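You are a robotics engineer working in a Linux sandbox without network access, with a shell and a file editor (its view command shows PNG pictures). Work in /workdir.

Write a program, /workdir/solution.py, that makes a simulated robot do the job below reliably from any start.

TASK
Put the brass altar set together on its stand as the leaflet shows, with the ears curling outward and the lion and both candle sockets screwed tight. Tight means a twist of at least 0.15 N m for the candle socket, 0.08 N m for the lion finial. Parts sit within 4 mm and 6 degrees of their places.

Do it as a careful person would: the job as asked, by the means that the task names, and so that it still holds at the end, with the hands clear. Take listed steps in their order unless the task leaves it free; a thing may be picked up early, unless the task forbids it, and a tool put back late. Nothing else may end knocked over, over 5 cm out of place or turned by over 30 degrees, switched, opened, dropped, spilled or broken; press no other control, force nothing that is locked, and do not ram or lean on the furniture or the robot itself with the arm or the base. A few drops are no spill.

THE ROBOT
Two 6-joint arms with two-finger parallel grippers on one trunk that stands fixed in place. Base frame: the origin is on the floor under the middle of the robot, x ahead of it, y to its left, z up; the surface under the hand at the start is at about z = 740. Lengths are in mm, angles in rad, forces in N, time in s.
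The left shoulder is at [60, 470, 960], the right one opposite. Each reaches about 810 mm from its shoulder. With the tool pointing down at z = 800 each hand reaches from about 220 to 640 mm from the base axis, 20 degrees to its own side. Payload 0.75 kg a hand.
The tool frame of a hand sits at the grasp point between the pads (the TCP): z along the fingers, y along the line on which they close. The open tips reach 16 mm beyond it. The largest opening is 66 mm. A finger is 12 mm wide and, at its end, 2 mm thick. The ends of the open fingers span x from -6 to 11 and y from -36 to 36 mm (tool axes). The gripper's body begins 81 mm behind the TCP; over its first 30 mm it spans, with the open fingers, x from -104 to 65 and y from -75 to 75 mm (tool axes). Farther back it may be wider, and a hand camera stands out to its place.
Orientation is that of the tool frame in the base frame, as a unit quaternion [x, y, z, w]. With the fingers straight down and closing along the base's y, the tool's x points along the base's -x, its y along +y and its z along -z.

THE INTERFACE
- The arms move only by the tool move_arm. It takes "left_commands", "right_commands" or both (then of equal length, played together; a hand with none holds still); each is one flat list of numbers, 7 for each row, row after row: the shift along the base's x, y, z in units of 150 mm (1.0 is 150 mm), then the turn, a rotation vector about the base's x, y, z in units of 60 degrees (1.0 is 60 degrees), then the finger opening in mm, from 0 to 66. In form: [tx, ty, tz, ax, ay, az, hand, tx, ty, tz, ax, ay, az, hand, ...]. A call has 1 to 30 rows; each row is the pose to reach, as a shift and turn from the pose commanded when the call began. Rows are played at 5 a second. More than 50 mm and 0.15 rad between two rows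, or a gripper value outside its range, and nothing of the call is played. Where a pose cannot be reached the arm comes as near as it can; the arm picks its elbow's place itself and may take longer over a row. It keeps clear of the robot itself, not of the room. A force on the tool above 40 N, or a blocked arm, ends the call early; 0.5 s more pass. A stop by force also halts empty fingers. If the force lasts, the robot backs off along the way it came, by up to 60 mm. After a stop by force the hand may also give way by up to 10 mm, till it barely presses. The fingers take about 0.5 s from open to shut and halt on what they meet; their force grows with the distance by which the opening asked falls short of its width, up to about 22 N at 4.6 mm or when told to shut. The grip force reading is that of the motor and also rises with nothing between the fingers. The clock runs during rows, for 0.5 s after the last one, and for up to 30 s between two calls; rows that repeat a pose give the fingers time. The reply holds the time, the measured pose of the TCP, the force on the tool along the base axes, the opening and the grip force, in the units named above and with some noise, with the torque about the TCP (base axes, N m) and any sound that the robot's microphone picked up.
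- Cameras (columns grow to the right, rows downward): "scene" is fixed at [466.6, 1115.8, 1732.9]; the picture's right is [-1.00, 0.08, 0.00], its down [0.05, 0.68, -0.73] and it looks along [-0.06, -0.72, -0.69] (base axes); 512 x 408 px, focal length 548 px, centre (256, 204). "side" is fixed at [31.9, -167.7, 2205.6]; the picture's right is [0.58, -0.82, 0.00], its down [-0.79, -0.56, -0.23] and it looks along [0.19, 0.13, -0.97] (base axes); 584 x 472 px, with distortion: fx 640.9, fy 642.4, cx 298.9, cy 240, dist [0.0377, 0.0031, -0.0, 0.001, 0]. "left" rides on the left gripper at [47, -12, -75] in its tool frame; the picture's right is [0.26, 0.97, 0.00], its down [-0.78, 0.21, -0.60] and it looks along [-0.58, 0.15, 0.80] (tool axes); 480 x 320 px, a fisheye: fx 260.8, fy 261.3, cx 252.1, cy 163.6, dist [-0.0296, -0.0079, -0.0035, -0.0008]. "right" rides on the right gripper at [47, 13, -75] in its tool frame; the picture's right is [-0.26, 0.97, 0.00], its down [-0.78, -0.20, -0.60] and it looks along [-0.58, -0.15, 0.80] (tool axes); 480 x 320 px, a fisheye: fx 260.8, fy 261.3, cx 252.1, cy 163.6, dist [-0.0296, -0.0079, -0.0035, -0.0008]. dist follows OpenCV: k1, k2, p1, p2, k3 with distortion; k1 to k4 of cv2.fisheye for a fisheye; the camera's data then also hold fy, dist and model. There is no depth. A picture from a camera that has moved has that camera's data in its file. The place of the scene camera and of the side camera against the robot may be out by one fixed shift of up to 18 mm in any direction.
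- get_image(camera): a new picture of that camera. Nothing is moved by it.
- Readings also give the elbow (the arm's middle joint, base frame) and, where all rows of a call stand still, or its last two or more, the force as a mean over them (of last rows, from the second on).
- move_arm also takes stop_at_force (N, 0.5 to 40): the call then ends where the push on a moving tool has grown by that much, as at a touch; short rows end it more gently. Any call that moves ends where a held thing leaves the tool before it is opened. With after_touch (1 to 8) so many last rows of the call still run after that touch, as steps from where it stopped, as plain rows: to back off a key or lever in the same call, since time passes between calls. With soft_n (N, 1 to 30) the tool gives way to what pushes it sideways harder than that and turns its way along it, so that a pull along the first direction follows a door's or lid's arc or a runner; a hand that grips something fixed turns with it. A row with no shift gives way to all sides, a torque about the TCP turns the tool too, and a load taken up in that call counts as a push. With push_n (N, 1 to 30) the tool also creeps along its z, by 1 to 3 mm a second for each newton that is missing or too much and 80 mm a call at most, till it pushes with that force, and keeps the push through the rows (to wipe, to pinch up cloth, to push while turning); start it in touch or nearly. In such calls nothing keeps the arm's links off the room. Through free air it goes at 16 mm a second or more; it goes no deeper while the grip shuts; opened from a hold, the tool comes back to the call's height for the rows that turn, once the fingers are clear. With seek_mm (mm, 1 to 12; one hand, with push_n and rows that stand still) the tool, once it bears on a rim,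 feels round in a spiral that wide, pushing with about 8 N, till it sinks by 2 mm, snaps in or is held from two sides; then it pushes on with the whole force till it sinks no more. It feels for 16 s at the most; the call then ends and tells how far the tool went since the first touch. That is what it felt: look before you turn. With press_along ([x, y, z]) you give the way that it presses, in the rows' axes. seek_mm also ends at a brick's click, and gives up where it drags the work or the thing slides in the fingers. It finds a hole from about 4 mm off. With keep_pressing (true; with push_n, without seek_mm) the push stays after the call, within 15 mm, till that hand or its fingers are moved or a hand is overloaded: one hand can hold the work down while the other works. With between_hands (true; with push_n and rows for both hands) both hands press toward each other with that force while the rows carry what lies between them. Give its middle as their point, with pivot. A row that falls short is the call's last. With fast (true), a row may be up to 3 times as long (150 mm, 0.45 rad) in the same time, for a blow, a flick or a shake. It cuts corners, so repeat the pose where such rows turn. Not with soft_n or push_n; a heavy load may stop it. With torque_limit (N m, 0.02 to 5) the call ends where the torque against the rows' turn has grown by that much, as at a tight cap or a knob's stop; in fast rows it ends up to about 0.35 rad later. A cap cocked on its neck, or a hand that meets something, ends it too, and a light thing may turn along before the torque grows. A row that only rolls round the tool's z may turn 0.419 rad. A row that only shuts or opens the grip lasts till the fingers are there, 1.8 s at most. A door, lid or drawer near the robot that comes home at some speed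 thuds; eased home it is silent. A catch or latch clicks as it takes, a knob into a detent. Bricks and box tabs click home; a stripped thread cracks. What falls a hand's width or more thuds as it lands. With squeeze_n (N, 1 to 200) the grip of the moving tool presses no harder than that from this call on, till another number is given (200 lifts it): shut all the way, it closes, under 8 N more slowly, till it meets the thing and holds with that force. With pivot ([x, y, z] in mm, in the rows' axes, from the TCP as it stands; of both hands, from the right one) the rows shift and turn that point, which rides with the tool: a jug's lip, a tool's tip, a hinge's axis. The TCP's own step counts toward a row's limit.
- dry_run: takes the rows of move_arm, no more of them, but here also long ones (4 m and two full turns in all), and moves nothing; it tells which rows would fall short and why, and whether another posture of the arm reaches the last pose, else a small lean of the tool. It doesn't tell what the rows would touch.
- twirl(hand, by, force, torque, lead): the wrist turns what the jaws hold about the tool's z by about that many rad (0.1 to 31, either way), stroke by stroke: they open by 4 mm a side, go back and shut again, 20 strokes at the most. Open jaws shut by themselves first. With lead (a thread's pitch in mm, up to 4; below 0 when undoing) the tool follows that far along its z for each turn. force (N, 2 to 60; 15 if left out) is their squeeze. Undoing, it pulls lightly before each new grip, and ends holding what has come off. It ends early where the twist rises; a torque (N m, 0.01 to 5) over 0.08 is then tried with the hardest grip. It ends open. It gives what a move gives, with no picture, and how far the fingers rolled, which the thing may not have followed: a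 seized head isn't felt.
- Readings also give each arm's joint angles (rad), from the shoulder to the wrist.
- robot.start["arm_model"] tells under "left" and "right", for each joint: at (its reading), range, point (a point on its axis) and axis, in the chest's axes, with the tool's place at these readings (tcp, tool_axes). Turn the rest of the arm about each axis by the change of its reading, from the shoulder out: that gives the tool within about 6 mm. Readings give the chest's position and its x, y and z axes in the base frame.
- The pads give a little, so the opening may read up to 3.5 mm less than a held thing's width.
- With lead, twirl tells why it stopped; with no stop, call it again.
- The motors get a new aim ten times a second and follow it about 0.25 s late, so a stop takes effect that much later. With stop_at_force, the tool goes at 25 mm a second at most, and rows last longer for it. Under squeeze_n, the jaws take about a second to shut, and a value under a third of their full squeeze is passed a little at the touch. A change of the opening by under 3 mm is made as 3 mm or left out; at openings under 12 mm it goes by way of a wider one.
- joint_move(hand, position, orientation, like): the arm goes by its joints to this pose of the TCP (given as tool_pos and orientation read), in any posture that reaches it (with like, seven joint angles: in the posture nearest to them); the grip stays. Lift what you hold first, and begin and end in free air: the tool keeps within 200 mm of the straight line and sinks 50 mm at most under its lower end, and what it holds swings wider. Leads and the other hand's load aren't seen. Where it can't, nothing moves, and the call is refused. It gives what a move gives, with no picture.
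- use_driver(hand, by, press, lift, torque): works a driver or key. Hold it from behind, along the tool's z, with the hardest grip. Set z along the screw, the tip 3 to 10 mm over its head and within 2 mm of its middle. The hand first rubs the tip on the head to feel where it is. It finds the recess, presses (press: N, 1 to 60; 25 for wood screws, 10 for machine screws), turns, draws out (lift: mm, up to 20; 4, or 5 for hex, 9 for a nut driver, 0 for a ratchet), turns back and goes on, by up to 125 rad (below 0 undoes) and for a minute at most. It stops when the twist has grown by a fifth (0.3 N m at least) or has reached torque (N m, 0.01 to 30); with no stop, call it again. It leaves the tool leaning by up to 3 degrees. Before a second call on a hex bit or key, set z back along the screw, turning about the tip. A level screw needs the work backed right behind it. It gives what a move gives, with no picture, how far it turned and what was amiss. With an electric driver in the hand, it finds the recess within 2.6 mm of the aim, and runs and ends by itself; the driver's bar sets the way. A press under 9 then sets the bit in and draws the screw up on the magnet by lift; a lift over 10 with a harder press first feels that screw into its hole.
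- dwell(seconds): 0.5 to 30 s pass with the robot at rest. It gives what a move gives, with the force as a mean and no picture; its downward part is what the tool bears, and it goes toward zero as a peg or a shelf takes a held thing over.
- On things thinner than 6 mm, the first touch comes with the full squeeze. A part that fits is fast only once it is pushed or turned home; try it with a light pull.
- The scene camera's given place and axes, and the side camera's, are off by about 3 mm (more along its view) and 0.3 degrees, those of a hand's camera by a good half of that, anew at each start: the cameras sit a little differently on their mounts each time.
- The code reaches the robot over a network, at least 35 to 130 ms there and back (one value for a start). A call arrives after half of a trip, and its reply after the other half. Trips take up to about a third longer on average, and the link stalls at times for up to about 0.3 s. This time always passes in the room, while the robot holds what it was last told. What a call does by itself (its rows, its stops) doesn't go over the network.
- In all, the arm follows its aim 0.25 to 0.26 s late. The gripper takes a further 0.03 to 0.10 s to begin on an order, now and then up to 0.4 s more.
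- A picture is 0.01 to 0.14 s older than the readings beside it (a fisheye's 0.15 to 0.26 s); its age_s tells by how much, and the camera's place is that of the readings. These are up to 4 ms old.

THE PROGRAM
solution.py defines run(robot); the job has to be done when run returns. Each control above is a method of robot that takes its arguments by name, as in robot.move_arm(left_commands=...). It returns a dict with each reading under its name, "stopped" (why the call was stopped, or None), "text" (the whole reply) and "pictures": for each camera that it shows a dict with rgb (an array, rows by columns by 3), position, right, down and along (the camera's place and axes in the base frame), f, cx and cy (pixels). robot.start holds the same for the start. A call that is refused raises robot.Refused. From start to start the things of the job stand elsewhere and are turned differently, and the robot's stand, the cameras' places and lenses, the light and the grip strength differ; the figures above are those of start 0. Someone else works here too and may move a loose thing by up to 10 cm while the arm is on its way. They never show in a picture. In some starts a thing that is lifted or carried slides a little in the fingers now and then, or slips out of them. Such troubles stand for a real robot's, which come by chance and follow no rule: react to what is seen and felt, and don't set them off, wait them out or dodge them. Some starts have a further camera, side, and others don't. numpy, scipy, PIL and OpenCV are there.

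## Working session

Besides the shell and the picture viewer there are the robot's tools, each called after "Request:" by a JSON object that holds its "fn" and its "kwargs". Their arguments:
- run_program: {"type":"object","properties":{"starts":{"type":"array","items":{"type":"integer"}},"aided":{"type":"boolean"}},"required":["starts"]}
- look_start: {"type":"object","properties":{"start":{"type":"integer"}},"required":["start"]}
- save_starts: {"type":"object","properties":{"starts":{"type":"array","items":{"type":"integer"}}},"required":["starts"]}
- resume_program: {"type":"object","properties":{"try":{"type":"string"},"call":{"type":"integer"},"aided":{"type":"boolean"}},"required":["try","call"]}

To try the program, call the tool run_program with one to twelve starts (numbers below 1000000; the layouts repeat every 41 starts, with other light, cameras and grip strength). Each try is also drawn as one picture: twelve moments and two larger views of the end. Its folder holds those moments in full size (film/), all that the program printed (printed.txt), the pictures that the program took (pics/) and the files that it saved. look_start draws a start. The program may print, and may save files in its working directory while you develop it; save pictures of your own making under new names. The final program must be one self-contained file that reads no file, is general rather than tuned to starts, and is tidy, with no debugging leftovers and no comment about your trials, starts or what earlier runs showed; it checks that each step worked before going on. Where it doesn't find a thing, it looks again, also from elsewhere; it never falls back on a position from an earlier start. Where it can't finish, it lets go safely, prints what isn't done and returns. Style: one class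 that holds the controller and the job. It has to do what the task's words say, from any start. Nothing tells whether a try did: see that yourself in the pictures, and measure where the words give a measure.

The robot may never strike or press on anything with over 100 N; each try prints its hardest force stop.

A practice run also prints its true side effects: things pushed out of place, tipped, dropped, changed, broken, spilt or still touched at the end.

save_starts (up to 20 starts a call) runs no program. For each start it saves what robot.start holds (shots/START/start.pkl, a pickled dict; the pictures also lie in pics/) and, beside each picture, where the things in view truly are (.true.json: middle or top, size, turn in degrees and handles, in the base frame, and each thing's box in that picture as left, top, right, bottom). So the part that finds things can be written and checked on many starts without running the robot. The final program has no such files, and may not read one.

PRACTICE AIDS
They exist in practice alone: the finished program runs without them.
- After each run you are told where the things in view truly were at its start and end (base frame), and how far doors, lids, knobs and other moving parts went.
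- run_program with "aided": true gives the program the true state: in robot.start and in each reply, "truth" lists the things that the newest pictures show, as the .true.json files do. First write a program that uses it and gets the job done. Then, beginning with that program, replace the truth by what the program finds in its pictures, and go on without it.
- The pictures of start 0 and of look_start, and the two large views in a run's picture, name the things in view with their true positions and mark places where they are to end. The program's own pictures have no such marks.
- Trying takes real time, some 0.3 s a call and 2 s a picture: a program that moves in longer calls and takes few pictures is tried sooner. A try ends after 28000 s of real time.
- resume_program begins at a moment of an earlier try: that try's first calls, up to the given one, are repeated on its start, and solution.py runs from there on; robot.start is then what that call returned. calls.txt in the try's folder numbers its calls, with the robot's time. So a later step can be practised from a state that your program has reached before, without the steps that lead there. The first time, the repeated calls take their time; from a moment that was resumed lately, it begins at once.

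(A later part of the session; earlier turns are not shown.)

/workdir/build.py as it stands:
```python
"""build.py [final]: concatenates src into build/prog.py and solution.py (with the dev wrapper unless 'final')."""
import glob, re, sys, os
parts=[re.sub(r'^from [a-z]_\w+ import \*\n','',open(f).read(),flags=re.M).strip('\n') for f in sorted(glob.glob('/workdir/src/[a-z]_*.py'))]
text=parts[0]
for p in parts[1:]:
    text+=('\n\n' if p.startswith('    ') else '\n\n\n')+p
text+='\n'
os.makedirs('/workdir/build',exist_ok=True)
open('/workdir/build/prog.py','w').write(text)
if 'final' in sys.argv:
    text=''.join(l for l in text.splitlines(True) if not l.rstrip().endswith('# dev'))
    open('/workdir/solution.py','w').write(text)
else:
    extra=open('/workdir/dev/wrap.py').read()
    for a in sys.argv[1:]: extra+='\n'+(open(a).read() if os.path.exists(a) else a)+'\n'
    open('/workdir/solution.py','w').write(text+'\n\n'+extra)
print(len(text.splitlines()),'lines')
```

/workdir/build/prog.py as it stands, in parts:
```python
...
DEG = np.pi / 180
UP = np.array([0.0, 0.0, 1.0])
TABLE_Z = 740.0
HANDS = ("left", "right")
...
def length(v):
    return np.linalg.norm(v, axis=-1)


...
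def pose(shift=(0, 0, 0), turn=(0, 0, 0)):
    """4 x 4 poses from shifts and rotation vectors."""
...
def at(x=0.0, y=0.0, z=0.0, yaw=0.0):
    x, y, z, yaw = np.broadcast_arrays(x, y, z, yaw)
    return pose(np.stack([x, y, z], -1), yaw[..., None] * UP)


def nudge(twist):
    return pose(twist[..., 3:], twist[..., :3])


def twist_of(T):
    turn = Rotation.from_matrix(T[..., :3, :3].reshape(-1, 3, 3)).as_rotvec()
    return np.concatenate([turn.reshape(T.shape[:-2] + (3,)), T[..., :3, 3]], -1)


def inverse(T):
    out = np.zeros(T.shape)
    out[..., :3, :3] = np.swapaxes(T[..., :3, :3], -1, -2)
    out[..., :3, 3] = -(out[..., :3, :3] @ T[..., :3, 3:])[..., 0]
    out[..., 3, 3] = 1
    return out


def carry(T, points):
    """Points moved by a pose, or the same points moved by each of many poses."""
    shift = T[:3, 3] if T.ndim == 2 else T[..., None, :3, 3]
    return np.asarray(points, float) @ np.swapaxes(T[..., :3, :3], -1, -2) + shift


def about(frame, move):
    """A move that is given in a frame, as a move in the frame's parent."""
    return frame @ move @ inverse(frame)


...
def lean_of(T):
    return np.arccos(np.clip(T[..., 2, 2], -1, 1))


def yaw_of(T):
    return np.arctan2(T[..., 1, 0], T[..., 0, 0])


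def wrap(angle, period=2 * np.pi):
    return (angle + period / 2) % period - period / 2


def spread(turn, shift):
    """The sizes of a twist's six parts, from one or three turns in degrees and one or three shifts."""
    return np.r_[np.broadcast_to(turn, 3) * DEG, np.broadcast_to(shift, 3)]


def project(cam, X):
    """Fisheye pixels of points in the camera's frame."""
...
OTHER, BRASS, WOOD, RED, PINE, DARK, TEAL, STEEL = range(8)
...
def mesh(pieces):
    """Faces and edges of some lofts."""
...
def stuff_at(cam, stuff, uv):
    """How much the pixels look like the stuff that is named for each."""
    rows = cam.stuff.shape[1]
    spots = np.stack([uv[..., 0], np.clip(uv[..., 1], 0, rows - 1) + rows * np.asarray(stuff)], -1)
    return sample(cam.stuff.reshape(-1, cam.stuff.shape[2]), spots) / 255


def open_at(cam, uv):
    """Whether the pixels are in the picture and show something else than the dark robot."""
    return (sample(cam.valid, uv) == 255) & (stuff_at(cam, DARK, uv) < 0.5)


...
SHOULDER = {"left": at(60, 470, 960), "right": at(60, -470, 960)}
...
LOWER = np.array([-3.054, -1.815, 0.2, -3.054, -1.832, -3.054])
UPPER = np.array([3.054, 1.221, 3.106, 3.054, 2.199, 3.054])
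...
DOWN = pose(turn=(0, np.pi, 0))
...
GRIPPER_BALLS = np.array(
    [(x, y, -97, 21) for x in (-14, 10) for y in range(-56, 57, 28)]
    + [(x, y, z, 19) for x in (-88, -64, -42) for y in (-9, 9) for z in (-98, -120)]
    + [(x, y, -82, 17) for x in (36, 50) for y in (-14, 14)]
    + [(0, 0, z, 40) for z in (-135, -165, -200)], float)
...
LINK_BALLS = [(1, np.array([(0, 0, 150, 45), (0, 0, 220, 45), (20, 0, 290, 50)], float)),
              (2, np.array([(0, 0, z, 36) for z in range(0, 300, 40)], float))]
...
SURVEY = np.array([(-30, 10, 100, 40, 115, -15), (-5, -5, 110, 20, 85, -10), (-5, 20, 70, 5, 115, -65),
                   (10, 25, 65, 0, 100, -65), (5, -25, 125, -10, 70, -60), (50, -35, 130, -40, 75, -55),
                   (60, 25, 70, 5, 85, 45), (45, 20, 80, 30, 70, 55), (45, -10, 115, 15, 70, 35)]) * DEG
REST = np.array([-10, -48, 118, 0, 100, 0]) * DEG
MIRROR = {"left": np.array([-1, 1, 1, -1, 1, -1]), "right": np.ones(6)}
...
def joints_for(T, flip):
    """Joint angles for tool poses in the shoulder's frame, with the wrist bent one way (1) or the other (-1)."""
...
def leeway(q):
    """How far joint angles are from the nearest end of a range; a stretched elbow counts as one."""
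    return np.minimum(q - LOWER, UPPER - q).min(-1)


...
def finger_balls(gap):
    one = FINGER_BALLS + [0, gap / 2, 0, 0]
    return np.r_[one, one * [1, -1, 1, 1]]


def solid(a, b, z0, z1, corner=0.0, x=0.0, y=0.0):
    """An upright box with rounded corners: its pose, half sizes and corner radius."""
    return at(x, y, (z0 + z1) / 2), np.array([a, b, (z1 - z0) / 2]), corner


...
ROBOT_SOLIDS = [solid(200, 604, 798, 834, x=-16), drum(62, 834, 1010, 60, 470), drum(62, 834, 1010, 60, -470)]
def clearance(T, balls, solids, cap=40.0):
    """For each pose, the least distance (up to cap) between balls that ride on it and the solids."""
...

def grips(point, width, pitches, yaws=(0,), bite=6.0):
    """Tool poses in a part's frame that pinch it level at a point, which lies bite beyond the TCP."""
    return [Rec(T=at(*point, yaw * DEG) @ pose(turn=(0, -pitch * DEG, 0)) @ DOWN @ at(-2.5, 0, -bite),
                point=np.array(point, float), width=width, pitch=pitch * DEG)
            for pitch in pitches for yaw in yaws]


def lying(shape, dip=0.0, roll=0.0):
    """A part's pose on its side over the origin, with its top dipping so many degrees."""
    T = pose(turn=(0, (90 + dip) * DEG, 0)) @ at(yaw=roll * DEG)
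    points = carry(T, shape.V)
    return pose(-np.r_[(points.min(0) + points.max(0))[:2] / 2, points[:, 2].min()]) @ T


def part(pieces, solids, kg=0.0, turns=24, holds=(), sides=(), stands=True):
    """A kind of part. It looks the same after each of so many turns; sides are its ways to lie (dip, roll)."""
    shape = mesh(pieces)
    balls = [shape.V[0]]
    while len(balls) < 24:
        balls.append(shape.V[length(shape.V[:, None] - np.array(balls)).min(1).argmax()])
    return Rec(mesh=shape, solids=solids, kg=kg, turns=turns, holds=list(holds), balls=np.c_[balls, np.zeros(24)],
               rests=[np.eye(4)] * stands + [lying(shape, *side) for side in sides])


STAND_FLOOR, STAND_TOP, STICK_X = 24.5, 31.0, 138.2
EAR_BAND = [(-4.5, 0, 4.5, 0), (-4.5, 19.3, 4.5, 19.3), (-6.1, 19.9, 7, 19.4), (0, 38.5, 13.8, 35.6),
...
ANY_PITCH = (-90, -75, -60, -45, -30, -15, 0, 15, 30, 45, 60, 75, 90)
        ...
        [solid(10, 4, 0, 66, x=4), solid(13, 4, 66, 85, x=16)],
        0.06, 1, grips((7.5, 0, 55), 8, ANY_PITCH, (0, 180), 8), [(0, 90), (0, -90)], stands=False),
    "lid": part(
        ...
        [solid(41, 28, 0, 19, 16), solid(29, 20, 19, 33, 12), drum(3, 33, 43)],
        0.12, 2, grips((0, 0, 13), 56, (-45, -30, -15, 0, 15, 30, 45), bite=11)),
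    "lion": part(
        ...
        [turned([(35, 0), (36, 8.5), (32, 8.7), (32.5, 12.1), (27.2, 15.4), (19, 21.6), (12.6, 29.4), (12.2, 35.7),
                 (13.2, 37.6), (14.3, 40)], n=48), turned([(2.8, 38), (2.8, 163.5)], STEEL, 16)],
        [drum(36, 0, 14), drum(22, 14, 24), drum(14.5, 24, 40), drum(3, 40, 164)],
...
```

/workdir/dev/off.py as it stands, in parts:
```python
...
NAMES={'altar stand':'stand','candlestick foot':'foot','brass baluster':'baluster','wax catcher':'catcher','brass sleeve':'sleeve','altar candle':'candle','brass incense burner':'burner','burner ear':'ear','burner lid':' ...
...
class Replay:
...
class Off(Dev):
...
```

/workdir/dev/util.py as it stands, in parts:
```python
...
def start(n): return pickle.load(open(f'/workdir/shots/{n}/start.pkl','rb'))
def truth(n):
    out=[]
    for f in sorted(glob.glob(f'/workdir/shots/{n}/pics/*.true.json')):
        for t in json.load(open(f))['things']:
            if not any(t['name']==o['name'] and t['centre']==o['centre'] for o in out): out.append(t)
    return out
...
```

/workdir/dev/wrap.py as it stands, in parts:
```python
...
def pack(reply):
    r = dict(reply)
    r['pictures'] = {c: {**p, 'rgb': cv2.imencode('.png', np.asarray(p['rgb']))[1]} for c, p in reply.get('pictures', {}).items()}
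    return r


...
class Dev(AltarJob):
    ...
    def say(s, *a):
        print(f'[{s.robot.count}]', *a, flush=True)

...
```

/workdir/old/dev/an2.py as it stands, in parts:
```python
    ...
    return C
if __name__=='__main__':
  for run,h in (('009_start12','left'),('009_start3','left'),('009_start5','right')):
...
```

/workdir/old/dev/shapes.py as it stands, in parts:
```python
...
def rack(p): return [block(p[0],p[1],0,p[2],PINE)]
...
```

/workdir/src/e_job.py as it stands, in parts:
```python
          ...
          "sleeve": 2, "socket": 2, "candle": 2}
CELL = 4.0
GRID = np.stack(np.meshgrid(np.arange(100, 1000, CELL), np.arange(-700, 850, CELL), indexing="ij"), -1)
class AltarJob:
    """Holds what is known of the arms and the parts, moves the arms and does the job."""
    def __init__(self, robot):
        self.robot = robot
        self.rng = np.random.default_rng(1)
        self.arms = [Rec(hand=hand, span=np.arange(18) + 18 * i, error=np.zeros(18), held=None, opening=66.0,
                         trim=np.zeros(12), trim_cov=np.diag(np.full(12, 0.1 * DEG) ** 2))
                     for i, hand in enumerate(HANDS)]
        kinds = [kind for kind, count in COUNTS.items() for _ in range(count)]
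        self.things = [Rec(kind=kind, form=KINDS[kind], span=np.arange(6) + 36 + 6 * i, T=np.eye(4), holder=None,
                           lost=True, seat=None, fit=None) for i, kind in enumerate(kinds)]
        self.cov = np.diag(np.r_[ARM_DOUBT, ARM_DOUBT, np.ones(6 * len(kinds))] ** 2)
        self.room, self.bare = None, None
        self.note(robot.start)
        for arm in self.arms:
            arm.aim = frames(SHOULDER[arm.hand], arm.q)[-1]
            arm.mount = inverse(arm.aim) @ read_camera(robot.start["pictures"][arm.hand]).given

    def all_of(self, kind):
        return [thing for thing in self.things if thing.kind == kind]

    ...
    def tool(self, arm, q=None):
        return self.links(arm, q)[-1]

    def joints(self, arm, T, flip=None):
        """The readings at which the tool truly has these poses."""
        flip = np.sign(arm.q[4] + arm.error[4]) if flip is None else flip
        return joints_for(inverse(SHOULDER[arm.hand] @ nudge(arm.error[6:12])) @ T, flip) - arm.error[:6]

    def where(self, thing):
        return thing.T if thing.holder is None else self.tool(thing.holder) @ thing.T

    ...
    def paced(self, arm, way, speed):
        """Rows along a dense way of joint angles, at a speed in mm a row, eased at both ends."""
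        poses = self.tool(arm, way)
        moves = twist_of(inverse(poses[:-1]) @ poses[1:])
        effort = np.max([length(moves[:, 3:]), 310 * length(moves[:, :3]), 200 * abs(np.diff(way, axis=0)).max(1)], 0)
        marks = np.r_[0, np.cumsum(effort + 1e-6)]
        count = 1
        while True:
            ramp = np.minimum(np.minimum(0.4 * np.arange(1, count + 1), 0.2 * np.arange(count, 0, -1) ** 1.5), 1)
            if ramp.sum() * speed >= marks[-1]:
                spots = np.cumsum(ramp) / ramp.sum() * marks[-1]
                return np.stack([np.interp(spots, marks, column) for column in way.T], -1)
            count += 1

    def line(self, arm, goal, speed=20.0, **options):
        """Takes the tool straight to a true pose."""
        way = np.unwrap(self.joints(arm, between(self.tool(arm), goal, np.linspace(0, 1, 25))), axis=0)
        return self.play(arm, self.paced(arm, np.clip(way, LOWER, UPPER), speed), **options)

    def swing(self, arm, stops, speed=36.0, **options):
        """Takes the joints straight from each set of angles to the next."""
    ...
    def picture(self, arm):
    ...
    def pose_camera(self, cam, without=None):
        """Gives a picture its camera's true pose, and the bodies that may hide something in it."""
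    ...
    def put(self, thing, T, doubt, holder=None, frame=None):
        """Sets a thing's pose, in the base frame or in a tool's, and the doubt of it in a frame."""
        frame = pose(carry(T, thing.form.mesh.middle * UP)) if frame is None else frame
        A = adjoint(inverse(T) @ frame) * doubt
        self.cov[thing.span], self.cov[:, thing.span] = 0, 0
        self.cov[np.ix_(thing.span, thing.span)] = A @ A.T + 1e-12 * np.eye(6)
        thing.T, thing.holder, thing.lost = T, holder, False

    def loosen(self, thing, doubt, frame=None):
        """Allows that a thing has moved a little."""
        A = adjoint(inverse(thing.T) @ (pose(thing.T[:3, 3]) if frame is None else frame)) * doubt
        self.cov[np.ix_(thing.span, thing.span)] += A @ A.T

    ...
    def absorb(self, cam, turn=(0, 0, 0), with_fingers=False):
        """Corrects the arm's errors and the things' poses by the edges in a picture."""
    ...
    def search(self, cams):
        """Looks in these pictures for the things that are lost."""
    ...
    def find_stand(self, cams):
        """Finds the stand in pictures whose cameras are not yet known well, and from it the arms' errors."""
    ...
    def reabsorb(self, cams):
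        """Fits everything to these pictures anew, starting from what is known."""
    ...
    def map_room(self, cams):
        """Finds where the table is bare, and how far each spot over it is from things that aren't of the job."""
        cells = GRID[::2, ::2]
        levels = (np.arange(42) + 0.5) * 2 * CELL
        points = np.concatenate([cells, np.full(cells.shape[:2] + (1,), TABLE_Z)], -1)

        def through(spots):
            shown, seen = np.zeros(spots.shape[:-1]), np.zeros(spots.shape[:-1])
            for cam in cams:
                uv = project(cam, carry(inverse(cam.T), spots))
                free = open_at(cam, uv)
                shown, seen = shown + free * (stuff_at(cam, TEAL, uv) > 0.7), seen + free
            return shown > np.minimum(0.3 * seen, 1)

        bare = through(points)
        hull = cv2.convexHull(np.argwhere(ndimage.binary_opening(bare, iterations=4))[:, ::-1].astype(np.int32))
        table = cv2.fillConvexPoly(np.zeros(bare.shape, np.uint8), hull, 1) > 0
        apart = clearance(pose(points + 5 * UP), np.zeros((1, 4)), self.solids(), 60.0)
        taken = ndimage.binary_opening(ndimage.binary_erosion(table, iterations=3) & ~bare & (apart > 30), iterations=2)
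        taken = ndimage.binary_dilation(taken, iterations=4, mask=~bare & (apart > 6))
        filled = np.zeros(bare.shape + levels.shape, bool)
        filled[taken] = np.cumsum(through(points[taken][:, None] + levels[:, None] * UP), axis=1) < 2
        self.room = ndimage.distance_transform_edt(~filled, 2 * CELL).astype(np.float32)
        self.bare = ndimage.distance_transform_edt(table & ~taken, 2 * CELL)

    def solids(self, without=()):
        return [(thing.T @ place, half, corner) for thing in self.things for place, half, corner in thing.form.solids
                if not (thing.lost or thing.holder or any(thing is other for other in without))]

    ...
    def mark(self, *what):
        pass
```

View /workdir/v/a.png

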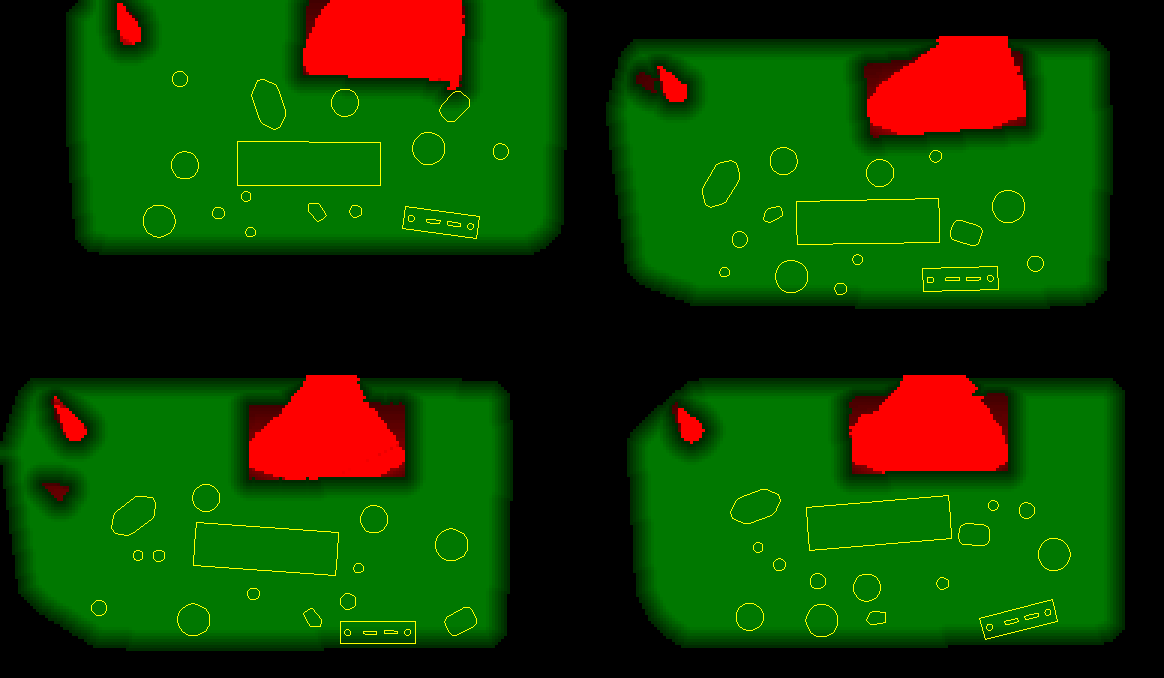

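```bash
cd /workdir
python - <<'EOF'
s=open('/workdir/src/e_job.py').read()
old=s[s.index("        def through(spots):"):s.index("        self.room = ndimage")]
s=s.replace(old,"""        def sight(spots):
            shown, seen = np.zeros(spots.shape[:-1]), np.zeros(spots.shape[:-1])
            for cam in cams:
                uv = project(cam, carry(inverse(cam.T), spots))
                free = open_at(cam, uv) & (stuff_at(cam, BRASS, uv) < 0.5)
                shown, seen = shown + free * (stuff_at(cam, TEAL, uv) > 0.7), seen + free
            return shown > np.minimum(0.3 * seen, 1), seen

        bare, seen = sight(points)
        hull = cv2.convexHull(np.argwhere(ndimage.binary_opening(bare, iterations=4))[:, ::-1].astype(np.int32))
        table = cv2.fillConvexPoly(np.zeros(bare.shape, np.uint8), hull, 1) > 0
        apart = clearance(pose(points + 5 * UP), np.zeros((1, 4)), self.solids(), 60.0)
        covered = ndimage.binary_opening(~bare & (seen > 1) & (apart > 10), np.ones((3, 3)))
        taken = ndimage.binary_opening(ndimage.binary_erosion(table, iterations=3) & covered & (apart > 30), iterations=2)
        taken = ndimage.binary_dilation(taken, iterations=4, mask=covered)
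        filled = np.zeros(bare.shape + levels.shape, bool)
        filled[taken] = np.cumsum(sight(points[taken][:, None] + levels[:, None] * UP)[0], axis=1) < 2
""")
s=s[:s.index("    def solids(self, without=()):")].rstrip()+"\n"
s=s.replace("""        self.room, self.bare = None, None
""","""        self.seats = seats_on(self.things[0])
        self.room, self.bare = None, None
""")
s=s.replace("""    def joints(self, arm, T, flip=None):
        \"\"\"The readings at which the tool truly has these poses.\"\"\"
        flip = np.sign(arm.q[4] + arm.error[4]) if flip is None else flip
        return joints_for(inverse(SHOULDER[arm.hand] @ nudge(arm.error[6:12])) @ T, flip) - arm.error[:6]""","""    def joints(self, arm, T):
        \"\"\"The readings at which the tool truly has these poses.\"\"\"
        return joints_for(inverse(SHOULDER[arm.hand] @ nudge(arm.error[6:12])) @ T, 1) - arm.error[:6]""")
open('/workdir/src/e_job.py','w').write(s)

s=open('/workdir/src/d_parts.py').read()
s=s.replace("grips((7.5, 0, 55), 8, ANY_PITCH, (0, 180), 8),","grips((7.5, 0, 55), 8, ANY_PITCH, (0, 180), 8) + grips((7.3, 0, 51), 12, ANY_PITCH, (90, 270), 8, 0.6),\n       ")
s=s.replace("def grips(point, width, pitches, yaws=(0,), bite=6.0):","def grips(point, width, pitches, yaws=(0,), bite=6.0, cost=0.0):")
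s=s.replace("width=width, pitch=pitch * DEG)","width=width, cost=cost + 0.5 * (pitch * DEG) ** 2)")
s+='''

def seats_on(stand):
    """The parts' places in the leaflet's order. A part enters its seat from rise above it and has some play there."""
    def seat(kind, base, T, rise, play, twist=0.0):
        seats.append(Rec(kind=kind, base=base, T=T, rise=rise, play=play, twist=twist, thing=None, done=False))
        return seats[-1]

    seats, ground = [], Rec(thing=stand, base=None, done=True)
    burner = seat("burner", ground, at(z=STAND_FLOOR), 6.5, 1.5)
    for yaw in (0, np.pi):
        seat("ear", burner, at(yaw=yaw) @ at(59.2, 0, 58), 19, 0.8)
    seat("lion", seat("lid", burner, at(z=96.7), 6, 1.0), at(z=34), 8.6, 0.3, 0.08)
    feet = [seat("foot", ground, at(x, 0, STAND_FLOOR), 6.5, 1.0) for x in (-STICK_X, STICK_X)]
    for kind, z in (("baluster", 40), ("catcher", 86), ("sleeve", 112)):
        for foot in feet:
            seat(kind, foot, at(z=z), ROD_TOP - z, 0.6)
    for socket in [seat("socket", foot, at(z=152), ROD_TOP - 152, 0.3, 0.15) for foot in feet]:
        seat("candle", socket, at(z=11.8), 20.2, 1.5)
    return seats
'''
s=s.replace("STAND_FLOOR, STAND_TOP, STICK_X = 24.5, 31.0, 138.2","STAND_FLOOR, STAND_TOP, STICK_X, ROD_TOP = 24.5, 31.0, 138.2, 163.5").replace("(2.8, 163.5)","(2.8, ROD_TOP)")
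s=s.replace("grips((0, 0, 13), 56, (-45, -30, -15, 0, 15, 30, 45), bite=11)","grips((0, 0, 13.5), 56, (-45, -30, -15, 0, 15, 30, 45, 55), bite=12)")
open('/workdir/src/d_parts.py','w').write(s)

s=open('/workdir/src/a_geom.py').read()
s=s.replace('''def spread(turn, shift):''','''def ramp(value, least, easy):
    """A cost that grows from 0 where a value is easy to 1 at its least, and is endless below that."""
    share = (easy - value) / (easy - least)
    return np.where(share > 1, np.inf, np.maximum(share, 0) ** 2)


def raised(T, height, back=0.0):
    """Poses moved up, and back along their own z."""
    return at(z=height) @ T @ at(z=-back)


def spread(turn, shift):''')
open('/workdir/src/a_geom.py','w').write(s)
s=open('/workdir/src/e_job.py').read()
s=s.replace("""            ramp = np.minimum(np.minimum(0.4 * np.arange(1, count + 1), 0.2 * np.arange(count, 0, -1) ** 1.5), 1)
            if ramp.sum() * speed >= marks[-1]:
                spots = np.cumsum(ramp) / ramp.sum() * marks[-1]""","""            pace = np.minimum(np.minimum(0.4 * np.arange(1, count + 1), 0.2 * np.arange(count, 0, -1) ** 1.5), 1)
            if pace.sum() * speed >= marks[-1]:
                spots = np.cumsum(pace) / pace.sum() * marks[-1]""")
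open('/workdir/src/e_job.py','w').write(s)
EOF
cat > src/f_plan.py <<'EOF'
    # ------------------------------------------------------------ planning

    def solids(self, without=()):
        """The solids of the things that stand about."""
        return [(thing.T @ place, half, corner) for thing in self.things for place, half, corner in thing.form.solids
                if not (thing.lost or thing.holder or any(thing is other for other in without))]

    def fixed_solids(self, arm):
        """The table, the robot's platform and the other arm."""
        other = self.other(arm)
        links = self.links(other, None if other.held else REST * MIRROR[other.hand] if other.idle else None)
        limbs = [(links[5] @ at(-20, 0, -105), np.array([88, 78, 122]), 30)]
        limbs += [(links[link] @ at(z=150), np.array([55, 55, 195]), 55) for link in (1, 2)]
        return [solid(2000, 2000, 0, TABLE_Z)] + ROBOT_SOLIDS + limbs

    def free_space(self, T, balls, solids):
        """For each pose, how far balls that ride on it are from the solids and from things that aren't of the job."""
        cells = np.rint((carry(T, balls[:, :3]) - np.r_[GRID[0, 0], TABLE_Z + CELL]) / (2 * CELL)).astype(int)
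        room = self.room[tuple(np.moveaxis(np.clip(cells, 0, np.array(self.room.shape) - 1), -1, 0))]
        return np.minimum(clearance(T, balls, solids), (room - balls[:, 3] - CELL).min(-1))

    def strain(self, arm, P):
        """How awkward tool poses are for an arm's joints."""
        q = self.joints(arm, P)
        return (2 * ramp(q[..., 2], 26 * DEG, 50 * DEG) + 2 * ramp(q[..., 4], 10 * DEG, 30 * DEG)
                + ramp(leeway(q), 6 * DEG, 20 * DEG) + 0.15 * q[..., 3] ** 2 + 0.03 * q[..., 5] ** 2)

    def crowding(self, arm, P, opening, thing, bases):
        """How closely the arm passes other things at these tool poses; the fingers may be near the thing's bases."""
        fixed, others = self.fixed_solids(arm), self.solids([thing, *bases])
        below = [(base.T @ place, half, corner) for base in bases for place, half, corner in base.form.solids]
        cost = 2 * ramp(self.free_space(P, GRIPPER_BALLS, fixed + others + below), 3, 25)
        rows = np.flatnonzero(np.isfinite(cost))
        P, fingers = P[rows], finger_balls(opening)
        links = self.links(arm, self.joints(arm, P))
        cost[rows] += (2 * ramp(self.free_space(P, fingers, others + fixed[1:]), 1.5, 14)
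                       + 0.5 * ramp(clearance(P, fingers, below + fixed[:1]), 0, 5)
                       + sum(ramp(self.free_space(links[link], balls, fixed + others + below), 8, 35)
                             for link, balls in LINK_BALLS))
        return cost

    def grip_costs(self, arm, thing, places, holds, rise, bases=(), keep=24):
        """The cost of each hold at each place, and of the way up from it, for each of the places' like turns."""
        P = places[:, None] @ np.array([hold.T for hold in holds])[:, None]
        stages = [(0, 0), (rise + 20, 0), (35, 35), (17, 17)] + [(h, 0) for h in np.arange(25, rise + 10, 30)]
        cost = self.strain(arm, P)
        for stage in stages[1:3]:
            rows = np.isfinite(cost)
            cost[rows] = np.maximum(cost[rows], self.strain(arm, raised(P[rows], *stage)))
        cost[cost > np.sort(cost, -1)[..., min(keep, cost.shape[-1]) - 1, None]] = np.inf
        widths, worst = np.array([hold.width for hold in holds])[:, None], np.zeros(cost.shape)
        for width, stage in itertools.product(np.unique(widths), stages):
            rows = np.isfinite(cost + worst) & (widths == width)
            if rows.any():
                worst[rows] = np.maximum(worst[rows], self.crowding(arm, raised(P[rows], *stage), opening_for(width),
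                                                                    thing, bases))
        return cost + worst

    def goal(self, seat):
        return seat.T if seat.base is None else seat.base.thing.T @ seat.T

    def turns_at(self, seat, thing):
        """The ways in which a thing may be turned in a seat."""
        count = 24 if seat.twist else thing.form.turns
        return at(yaw=np.arange(count) * 2 * np.pi / count)

    def bases_of(self, seat):
        """The things under a seat."""
        bases = [] if seat.base is None else [seat.base.thing] + self.bases_of(seat.base)
        return bases + [s.thing for s in self.seats if seat.base is s.base and s.done and s.T[2, 3] < seat.T[2, 3]]

    def pick_costs(self, arm, thing):
        places = thing.T @ at(yaw=np.arange(thing.form.turns) * 2 * np.pi / thing.form.turns)
        bases, rise = (self.bases_of(thing.seat), thing.seat.rise) if thing.seat else ([], 15)
        bases = bases + [rack for rack in self.all_of("rack") if not rack.lost and thing.kind in ("ear", "candle")]
        return self.grip_costs(arm, thing, places[None], thing.form.holds, rise, bases)[0], places

    def seat_costs(self, arm, thing, seat, holds):
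        places = self.goal(seat) @ self.turns_at(seat, thing)
        return self.grip_costs(arm, thing, places[None], holds, seat.rise, self.bases_of(seat))[0]

    def spare_places(self, thing, count):
        """Poses at which a thing could be set down on the table."""
        form = thing.form
        cells = GRID[::2, ::2][self.bare > form.mesh.radius + 15]
        cells = cells[(cells[:, 0] > 240) & (length(cells - (400, 0)) < 520)]
        cells = cells[self.rng.permutation(len(cells))[:12 * count]]
        apart = clearance(at(*cells.T, TABLE_Z + 10), np.zeros((1, 4)), self.solids([thing]), 150.0)
        cells = cells[apart > form.footing + 22][:count]
        rests = np.array(form.rests[:1] if lean_of(form.rests[0]) < 0.1 else form.rests)
        yaws = self.rng.uniform(0, 2 * np.pi, len(cells))
        return at(*cells.T, TABLE_Z, yaws) @ rests[self.rng.integers(len(rests), size=len(cells))]

    def plan(self, thing, seat, shun=(), relay=True):
        """The cheapest way for a thing to its seat: straight, or by way of a place on the table where it is taken
        anew. Gives the cost and the first leg's arm, hold and seat."""
        holds = thing.form.holds
        own = np.array([hold.cost for hold in holds])
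        picks = np.array([self.pick_costs(arm, thing)[0].min(1) + own for arm in self.arms])
        for hand, index in shun:
            picks[HANDS.index(hand), index] += 1.0
        ends = np.array([self.seat_costs(arm, thing, seat, holds).min(1) for arm in self.arms])
        a, h = np.unravel_index(np.argmin(picks + ends), picks.shape)
        best = Rec(cost=picks[a, h] + ends[a, h], arm=self.arms[a], hold=h, seat=seat, thing=thing)
        if not relay or best.cost < RELAY_COST + 1.5:
            return best
        places = self.spare_places(thing, 70 if thing.form.turns > 2 else 300)
        turned = places[:, None] @ at(yaw=np.arange(thing.form.turns) * 2 * np.pi / thing.form.turns)
        there = np.full((len(places),) + picks.shape, np.inf)
        for a, arm in enumerate(self.arms):
            useful = np.flatnonzero(np.isfinite(picks[a]) | np.isfinite(ends[a]))
            if len(useful) and len(places):
                there[:, a, useful] = self.grip_costs(arm, thing, turned, [holds[h] for h in useful], 15, keep=3).min(2)
        onward = (there + ends + own).min((1, 2), initial=np.inf)
        way = 0.002 * length(places[:, :3, 3] - thing.T[:3, 3])
        total = there + picks + (RELAY_COST + np.minimum(onward, 40) + way)[:, None, None]
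        if total.min(initial=np.inf) < best.cost:
            p, a, h = np.unravel_index(np.argmin(total), total.shape)
            spot = Rec(kind=thing.kind, base=None, T=places[p], rise=0.0, play=2.0, twist=0.0)
            return Rec(cost=total[p, a, h], arm=self.arms[a], hold=h, seat=spot, thing=thing)
        return best

    def travel(self, arm, q, opening=None):
        """Goes to these joint angles by the shortest of some ways that keeps clear of everything."""
        opening = arm.opening if opening is None else opening
        balls = np.r_[GRIPPER_BALLS, finger_balls(arm.gap if arm.held else max(opening, arm.gap))]
        if arm.held:
            balls = np.r_[balls, np.c_[carry(arm.held.T, arm.held.form.balls[:, :3]), np.full(24, 3.0)]]
        solids, lift = self.solids() + self.fixed_solids(arm), np.array([0, -1, 0.15, 0, 0.85, 0]) * DEG
        ways = [[arm.q + a * lift, q + b * lift] for a in (0, 6, 12, 20, 30) for b in (0, 6, 12, 20, 30)]
        ways += [[end + self.rng.uniform(0, 35) * lift + self.rng.normal(0, 1, 6) * [4, 6, 12, 10, 15, 15] * DEG
                  for end in (arm.q, q)] for _ in range(60)]
        ways = [np.array([arm.q, *np.clip(way, np.maximum(LOWER + 0.15, [-9, -9, 0, -9, 0.15, -9]), UPPER - 0.1), q])
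                for way in ways]
        best = (-np.inf, None)
        for stops in sorted(ways, key=lambda way: length(np.diff(way, axis=0) * [3, 3, 2, 1, 1, 0.5]).sum()):
            count = np.ceil(length(np.diff(stops, axis=0) * [3, 3, 2, 1, 1, 0.6]) / (7 * DEG)).astype(int) + 1
            links = self.links(arm, np.concatenate([np.linspace(*ends, n) for *ends, n in zip(stops, stops[1:], count)]))
            space = np.min([self.free_space(links[link], b, solids) for link, b in LINK_BALLS + [(5, balls)]], 0)
            height = (carry(links[5], balls[:, :3])[..., 2] - balls[:, 3]).min(1) - TABLE_Z
            aside = [length(links[5][:, :2, 3] - links[5][end, :2, 3]) for end in (0, -1)]
            spare = np.minimum(
                space - np.min([30 + 0 * space, space[0] + 0.2 * aside[0], space[-1] + 0.2 * aside[1]], 0) + 2,
                0.1 * (height - np.min([190 + 0 * space, height[0] + aside[0], height[-1] + aside[1]], 0) + 40))
            best = max(best, (spare.min() + min(space.min(), 0) * 3, stops), key=lambda entry: entry[0])
            if best[0] >= 0:
                break
        if best[0] < 0: self.say("travel spare", best[0])  # dev
        return self.swing(arm, best[1][1:], 24.0 if arm.held else 36.0, opening=opening)

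    def other(self, arm):
        return self.arms[arm is self.arms[0]]

    def use(self, arm):
        """Gets the other arm out of this one's way."""
        other = self.other(arm)
        arm.idle = False
        if abs(other.q - REST * MIRROR[other.hand]).max() > 6 * DEG and not other.held:
            self.travel(other, REST * MIRROR[other.hand])
        other.idle = True
EOF
cat > src/g_work.py <<'EOF'
    # ------------------------------------------------------------ looking

    def survey(self):
        """Pictures of the whole table from both hands."""
        cams = []
        for arm, other in (self.arms, self.arms[::-1]):
            self.swing(other, [REST * MIRROR[other.hand]], opening=66)
            for q in SURVEY * MIRROR[arm.hand]:
                self.swing(arm, [q], opening=66)
                cams.append(self.picture(arm))
        return cams

    def study(self, cams):
        print("stand", self.find_stand(cams))
        self.search(cams)
        self.reabsorb(cams)
        self.search(cams)
        self.map_room([self.pose_camera(cam) for cam in cams])

    def look(self, arm):
        """Takes a picture and learns from it."""
        cam = self.picture(arm)
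        if arm.held:
            self.loosen(arm.held, spread((0.1, 0.4, 0.1), (0.15, 0.05, 0.15)), at(2.5, 0, 10))
        self.absorb(cam, with_fingers=True)
        return cam

    # ------------------------------------------------------------ taking and placing

    def settle(self, arm, target, within, tries=3):
        """Brings the tool to a pose, as closely as its readings tell."""
        for _ in range(tries):
            miss = twist_of(inverse(target) @ self.tool(arm))
            if length(miss[3:]) < within and length(miss[:3]) < 1.2 * within * DEG:
                break
            self.line(arm, target, 12.0)

    def pick(self, arm, thing, index):
        hold = thing.form.holds[index]
        costs, places = self.pick_costs(arm, thing)
        grasp = inverse(thing.T) @ places[costs[index].argmin()] @ hold.T
        self.use(arm)
        self.travel(arm, self.joints(arm, raised(thing.T @ grasp, 35, 35)), opening_for(hold.width))
        for back in (35, 0):
            self.settle(arm, raised(thing.T @ grasp, back, back), 1.0 + back / 3, 2)
            self.look(arm)
            self.say("pick", back, "fit", thing.fit, "off", twist_of(inverse(raised(thing.T @ grasp, back, back)) @ self.tool(arm)) / spread(1, 1))  # dev
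        self.settle(arm, thing.T @ grasp, 0.8, 2)
        before = self.tool(arm)
        self.fingers(arm, 0)
        self.say("gap", arm.gap, "of", hold.width, "force", arm.squeeze, "moved", twist_of(inverse(before) @ self.tool(arm)) / spread(1, 1))  # dev
        if not hold.width - 6 < arm.gap < hold.width + 5:
            raise RuntimeError(f"the fingers missed the {thing.kind}")
        self.take_over(arm, thing, hold)
        self.line(arm, raised(self.tool(arm), (thing.seat.rise if thing.seat else 15) + 20), 10.0)
        self.look(arm)
        self.say("held fit", thing.fit, "in hand", twist_of(grasp @ thing.T) / spread(1, 1), "gap", arm.gap)  # dev

    def take_over(self, arm, thing, hold):
        """Notes that a thing now rides in the fingers, which have centred it."""
        T = inverse(self.tool(arm)) @ thing.T
        T = at(y=-carry(T, hold.point)[1]) @ T
        self.put(thing, T, spread((1.0, 1.5, 2.0), (0.8, 0.3, 0.6)), arm, pose(carry(T, hold.point)))
        arm.held, arm.hold = thing, hold

    def place(self, arm, seat):
        thing = arm.held
        hold = Rec(T=inverse(thing.T), width=arm.hold.width)
        turn = self.turns_at(seat, thing)[self.seat_costs(arm, thing, seat, [hold])[0].argmin()]

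        def target(height):
            return raised(self.goal(seat) @ turn @ inverse(thing.T), height)

        def height():
            return self.where(thing)[2, 3] - self.goal(seat)[2, 3]

        def tell(what):  # dev
            self.say(what, "fit", thing.fit, "off", twist_of(inverse(self.goal(seat) @ turn) @ self.where(thing)) / spread(1, 1), "F", arm.force, "gap", arm.gap)  # dev

        self.travel(arm, self.joints(arm, target(seat.rise + 20)))
        self.look(arm)
        tell("above")  # dev
        self.settle(arm, target(seat.rise + 5), 0.7)
        self.look(arm)
        tell("hover")  # dev
        self.settle(arm, target(seat.rise + 4), 0.5)
        tell("settled")  # dev
        self.line(arm, target(max(seat.rise - 9, -3)), 4.0, learn=False)
        tell("entered")  # dev
        if seat.rise - 9 > -3 and not seat.twist:
            if height() > seat.rise - 4:
                raise RuntimeError("blocked")
            self.line(arm, target(-3), 8.0, learn=False)
            tell("down")  # dev
        self.mark("placed")  # dev
        self.look(arm)
        tell("seen")  # dev
        if seat.twist:
            self.screw(arm, seat)
        self.let_go(arm, seat)
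        self.line(arm, raised(self.tool(arm), 35, 35), 10.0)
        self.look(arm)
        tell("left")  # dev
        if seat.rise > 30:
            self.line(arm, raised(self.tool(arm), seat.rise - 30))

    def screw(self, arm, seat):
        pass

    def let_go(self, arm, seat):
        thing = arm.held
        T = self.where(thing)
        self.fingers(arm, opening_for(arm.hold.width))
        arm.held = None
        self.put(thing, T, spread(1.5, (1, 1, 1.5)))
        if seat.base is not None:
            thing.seat, seat.thing, seat.done = seat, thing, True

    def next_leg(self, seats):
        """The best first leg toward these seats, which are for one kind of part."""
        things = [thing for thing in self.all_of(seats[0].kind) if not thing.seat and not thing.lost]
        legs = [[self.plan(thing, seat, relay=False) for seat in seats] for thing in things]
        pairings = [list(zip(order, range(len(seats)))) for order in itertools.permutations(range(len(things)))]
        pairs = min(pairings, key=lambda pairs: sum(min(legs[t][s].cost, 12) for t, s in pairs))
        t, s = min(pairs, key=lambda pair: legs[pair[0]][pair[1]].cost)
        return self.plan(things[t], seats[s]) if legs[t][s].cost > RELAY_COST + 1.5 else legs[t][s]

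    def work(self):
        if self.room is None:
            self.study(self.survey())
        while not all(seat.done for seat in self.seats):
            kind = next(seat.kind for seat in self.seats if not seat.done)
            self.mark(kind)  # dev
            leg = self.next_leg([seat for seat in self.seats if seat.kind == kind and not seat.done])
            self.say("leg", leg.arm.hand, "cost", round(leg.cost, 2), "pitch", np.round(lean_of(leg.thing.form.holds[leg.hold].T @ DOWN) / DEG), "hold", leg.hold, "relay" if leg.seat.base is None else "")  # dev
            if leg.cost == np.inf:
                raise RuntimeError("no way")
            self.pick(leg.arm, leg.thing, leg.hold)
            self.place(leg.arm, leg.seat)


def run(robot):
    AltarJob(robot).work()
EOF
python - <<'EOF'
s=open('/workdir/src/e_job.py').read()
s=s.replace("held=None, opening=66.0,\n                         trim=","held=None, hold=None,\n                         idle=True, opening=66.0, trim=")
s=s.replace("CELL = 4.0","RELAY_COST = 2.5\nCELL = 4.0")
open('/workdir/src/e_job.py','w').write(s)
s=open('/workdir/src/d_parts.py').read()
s=s.replace("rests=[np.eye(4)] * stands + [lying(shape, *side) for side in sides])","""rests=rests, footing=length(carry(rests[0], shape.V)[:, :2]).max())""")
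s=s.replace("    return Rec(mesh=shape, solids=solids,","    rests = [np.eye(4)] * stands + [lying(shape, *side) for side in sides]\n    return Rec(mesh=shape, solids=solids,")
s=s.replace('''def lying(''','''def opening_for(width):
    return min(width + 16, 66)


def lying(''')
open('/workdir/src/d_parts.py','w').write(s)
EOF
python build.py
cat > dev/plan1.py <<'EOF'
"""Plans all steps on layouts from the truth (no motion)."""
from off import *
def layout(n):
    class R: start=start(n)
    job=Off(R); tr=truth(n); job.robot=Replay({0:(0,0,pack(start(n)))})
    for x in tr:
        t=next(t for t in job.all_of(NAMES[x['name']]) if t.lost); V=t.form.mesh.V; mid=(V.min(0)+V.max(0))/2
        T=at(*x['centre'][:2],TABLE_Z+5*(t.kind in('ear','candle')),x['yaw']*DEG)@at(-mid[0],-mid[1])
        job.put(t,T,spread(1,1))
    c=[t.T[:3,3] for t in job.all_of('candle')]; e=job.all_of('ear')[0]
    job.put(job.all_of('rack')[0],at(*np.mean(c,0)[:2],TABLE_Z,yaw_of(e.T)),spread(1,1))
    st=job.things[0].T; cells=GRID[::2,::2]; X,Y=cells[...,0],cells[...,1]
    near=min(t.T[0,3] for t in job.things if not t.lost)-45
    far=max([near+440]+[t.T[0,3]+t.form.footing+8 for t in job.things if not t.lost and -420<t.T[1,3]<100 and t.kind not in('stand','rack')])
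    taken=(X>far)&(Y>-400)&(Y<70); table=(X>near)&(X<near+700)&(Y>-600)&(Y<680)
    job.room=ndimage.distance_transform_edt(~np.repeat(taken[...,None],42,2),8).astype(np.float32); job.bare=ndimage.distance_transform_edt(table&~taken,8)
    for t in job.things:
        if t.lost:
            P=job.spare_places(t,50); P=P[length(P[:,:3,3]-st[:3,3]).argsort()[8]]
            if t.kind=='lion': P=P@t.form.rests[1]
            job.put(t,P,spread(1,1))
    return job
def simulate(job):
    out=''; tries=0
    while not all(s.done for s in job.seats):
        kind=next(s.kind for s in job.seats if not s.done); seats=[s for s in job.seats if s.kind==kind and not s.done]
        leg=job.next_leg(seats); t=leg.thing; h=t.form.holds[leg.hold]
        pitch=lean_of(h.T@DOWN)/DEG*np.sign(-h.T[2,0]+1e-9)
        if leg.cost>2 or leg.seat.base is None: out+=f' {kind[:3]}{"*"*(leg.seat.base is None)}:{leg.arm.hand[0]}{pitch:.0f}/w{h.width:.0f}={leg.cost:.1f}'
        tries+=1
        seat=leg.seat if leg.cost<np.inf and tries<4 else seats[0]
        t.T=job.goal(seat)
        if seat.base is not None: t.seat,seat.thing,seat.done=seat,t,True; tries=0
    return out
if __name__=='__main__':
  for n in map(int,sys.argv[1:]):
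    t=time.time(); print(n,simulate(layout(n)),f'{time.time()-t:.0f}s',flush=True)
EOF
cd dev; export OMP_NUM_THREADS=1; timeout 500 python plan1.py 0 1 2 3 & timeout 500 python plan1.py 4 5 6 7; wait
```

```text
1399 lines
0  ear:l45/w8=3.3 lid*:r15/w56=3.7 lio:l-90/w28=inf 4s
4  ear:l-90/w8=inf lio:l-90/w28=inf 4s
1  bur:l-45/w52=inf ear:l-90/w8=inf lid:l-45/w56=inf lio:r-75/w28=2.0 foo:l-90/w6=inf bal:l60/w25=4.1 sle*:l30/w23=3.7 can*:r0/w16=3.5 3s
5  bur:l-45/w52=inf ear:l-90/w8=inf lid:l-45/w56=inf 4s
2  lio:l-90/w28=inf 4s
6  ear:l-90/w8=inf ear:l-90/w8=inf lid:r-45/w56=4.8 3s
3  lid:r-45/w56=3.5 lio:r-60/w28=2.0 4s
7  4s
```

```bash
cd /workdir/dev; cat > t2.py <<'EOF'
from plan1 import *
def upto(n,kind,k=0):
    job=layout(n)
    for s in job.seats:
        if s.kind==kind:
            if k==0: return job,s
            k-=1
        t=next(t for t in job.all_of(s.kind) if not t.seat); t.T=job.goal(s); t.seat,s.thing,s.done=s,t,True
def show(n,kind,k=0):
    job,seat=upto(n,kind,k); t=next(t for t in job.all_of(kind) if not t.seat); H=t.form.holds
    print('==',n,kind,k,t.T[:3,3].round(),job.goal(seat)[:3,3].round())
    for arm in job.arms:
        p=job.pick_costs(arm,t)[0].min(1); e=job.seat_costs(arm,t,seat,H).min(1)
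        P=(job.goal(seat)@job.turns_at(seat,t))[None]@np.array([h.T for h in H])[:,None]; st=job.strain(arm,P).min(1)
        f=lambda c:' '.join(f'{i}:{v:.1f}' for i,v in enumerate(c) if v<99)
        print(arm.hand,'pick',f(p)); print('    end',f(e)); print('    endIK',f(st))
if __name__=='__main__':
    show(0,'lion'); show(6,'ear',0); show(6,'ear',1); show(1,'lid')
EOF
python t2.py
```

```text
== 0 lion 0 [627. 197. 756.] [383. 108. 895.]
left pick 
    end 8:0.7 9:0.7 10:0.7 11:0.7 12:0.7 13:0.7 14:0.7 15:0.7 16:0.4 17:0.4 18:0.4 19:0.4 20:0.4 21:0.4 22:0.4 23:0.4 24:0.3 25:0.3 26:0.3 27:0.3 28:0.3 29:0.3 30:0.3 31:0.3 32:0.3 33:0.3 34:0.3 35:0.3 36:0.3 37:0.3 38:0.3 39:0.3 40:0.5 41:0.5 42:0.5 43:0.5 44:0.5 45:0.5 46:0.5 47:0.5 48:1.8 49:1.8 50:1.8 51:1.8 52:1.8 53:1.8 54:1.8 55:1.8 64:0.9 65:0.9 66:0.9 67:0.9 68:0.9 69:0.9 70:0.9 71:0.9
    endIK 0:0.3 1:0.3 2:0.3 3:0.3 4:0.3 5:0.3 6:0.3 7:0.3 8:0.2 9:0.2 10:0.2 11:0.2 12:0.2 13:0.2 14:0.2 15:0.2 16:0.2 17:0.2 18:0.2 19:0.2 20:0.2 21:0.2 22:0.2 23:0.2 24:0.1 25:0.1 26:0.1 27:0.1 28:0.1 29:0.1 30:0.1 31:0.1 32:0.1 33:0.1 34:0.1 35:0.1 36:0.1 37:0.1 38:0.1 39:0.1 40:0.2 41:0.2 42:0.2 43:0.2 44:0.2 45:0.2 46:0.2 47:0.2 48:0.2 49:0.2 50:0.2 51:0.2 52:0.2 53:0.2 54:0.2 55:0.2 56:0.3 57:0.3 58:0.3 59:0.3 60:0.3 61:0.3 62:0.3 63:0.3 64:0.3 65:0.3 66:0.3 67:0.3 68:0.3 69:0.3 70:0.3 71:0.3 72:0.5 73:0.5 74:0.5 75:0.5 76:0.5 77:0.5 78:0.5 79:0.5
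right pick 
    end 8:1.0 9:1.0 10:1.0 11:1.0 12:1.0 13:1.0 14:1.0 15:1.0 16:0.5 17:0.5 18:0.5 19:0.5 20:0.5 21:0.5 22:0.5 23:0.5 24:0.5 25:0.5 26:0.5 27:0.5 28:0.5 29:0.5 30:0.5 31:0.5 32:0.4 33:0.4 34:0.4 35:0.4 36:0.4 37:0.4 38:0.4 39:0.4 40:0.4 41:0.4 42:0.4 43:0.4 44:0.4 45:0.4 46:0.4 47:0.4 48:1.7 49:1.7 50:1.7 51:1.7 52:1.7 53:1.7 54:1.7 55:1.7 64:1.2 65:1.2 66:1.2 67:1.2 68:1.2 69:1.2 70:1.2 71:1.2
    endIK 0:0.7 1:0.7 2:0.7 3:0.7 4:0.7 5:0.7 6:0.7 7:0.7 8:0.4 9:0.4 10:0.4 11:0.4 12:0.4 13:0.4 14:0.4 15:0.4 16:0.3 17:0.3 18:0.3 19:0.3 20:0.3 21:0.3 22:0.3 23:0.3 24:0.2 25:0.2 26:0.2 27:0.2 28:0.2 29:0.2 30:0.2 31:0.2 32:0.2 33:0.2 34:0.2 35:0.2 36:0.2 37:0.2 38:0.2 39:0.2 40:0.0 41:0.0 42:0.0 43:0.0 44:0.0 45:0.0 46:0.0 47:0.0 48:0.1 49:0.1 50:0.1 51:0.1 52:0.1 53:0.1 54:0.1 55:0.1 56:0.3 57:0.3 58:0.3 59:0.3 60:0.3 61:0.3 62:0.3 63:0.3 64:0.5 65:0.5 66:0.5 67:0.5 68:0.5 69:0.5 70:0.5 71:0.5 72:0.9 73:0.9 74:0.9 75:0.9 76:0.9 77:0.9 78:0.9 79:0.9
== 6 ear 0 [ 217. -125.  745.] [434.  82. 822.]
left pick 
    end 7:0.4 9:0.2 11:0.2 12:0.2 13:0.3 14:0.1 16:0.1 18:0.2 29:0.9 31:0.4 33:0.2 35:0.2 37:0.2 38:0.2 39:0.3 40:0.0 42:0.1 44:0.2 46:0.5 48:0.9
    endIK 1:0.5 3:0.4 5:0.3 7:0.2 9:0.1 10:1.3 11:0.1 12:0.0 13:0.2 14:0.0 15:1.0 16:0.1 18:0.2 20:0.4 22:0.6 24:0.7 27:0.6 29:0.5 31:0.4 33:0.2 35:0.2 36:1.7 37:0.2 38:0.0 39:0.2 40:0.0 41:1.3 42:0.1 44:0.2 46:0.5 48:0.7 50:0.8
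right pick 32:0.4 34:0.0 36:0.0 37:1.8 38:0.0 39:0.1 41:0.2 43:0.2 45:0.3 47:0.7 49:2.6
    end 2:0.7 4:0.5 6:0.3 8:0.7 17:0.8 19:0.2 21:0.5 23:0.8 25:1.1
    endIK 0:0.9 2:0.6 4:0.3 6:0.2 8:0.3 17:0.3 19:0.1 21:0.4 23:0.7 25:1.0
== 6 ear 1 [ 217. -181.  745.] [442. 200. 822.]
left pick 
    end 2:0.4 4:0.3 6:0.2 8:0.1 10:0.1 11:0.0 12:0.1 13:0.0 14:0.2 15:0.1 16:0.2 17:0.1 18:1.6 19:0.3 21:0.4 23:0.5 25:0.7 28:1.1 30:0.6 32:0.3 34:0.2 36:0.2 37:0.0 38:0.2 39:0.0 40:0.2 41:0.0 43:0.1 45:0.4 47:0.7 49:1.2
    endIK 0:0.4 2:0.3 4:0.3 5:0.8 6:0.2 7:0.1 8:0.1 9:0.0 10:0.1 11:0.0 12:0.1 13:0.0 14:0.2 15:0.1 16:0.2 17:0.1 18:0.2 19:0.3 20:0.9 21:0.4 23:0.5 25:0.6 26:0.8 28:0.7 30:0.5 32:0.3 34:0.2 35:0.0 36:0.2 37:0.0 38:0.2 39:0.0 40:0.2 41:0.0 42:0.2 43:0.1 45:0.4 47:0.7 49:1.0 51:1.9
right pick 30:0.9 32:0.1 34:0.1 36:0.2 37:1.8 38:0.1 39:0.2 41:0.3 43:0.3 45:0.3 47:0.4 49:0.9
    end 
    endIK 
== 1 lid 0 [ 710. -362.  740.] [558.  25. 861.]
left pick 
    end 0:2.1
    endIK 0:0.5 6:0.6 7:0.4
right pick 
    end 
    endIK 
```

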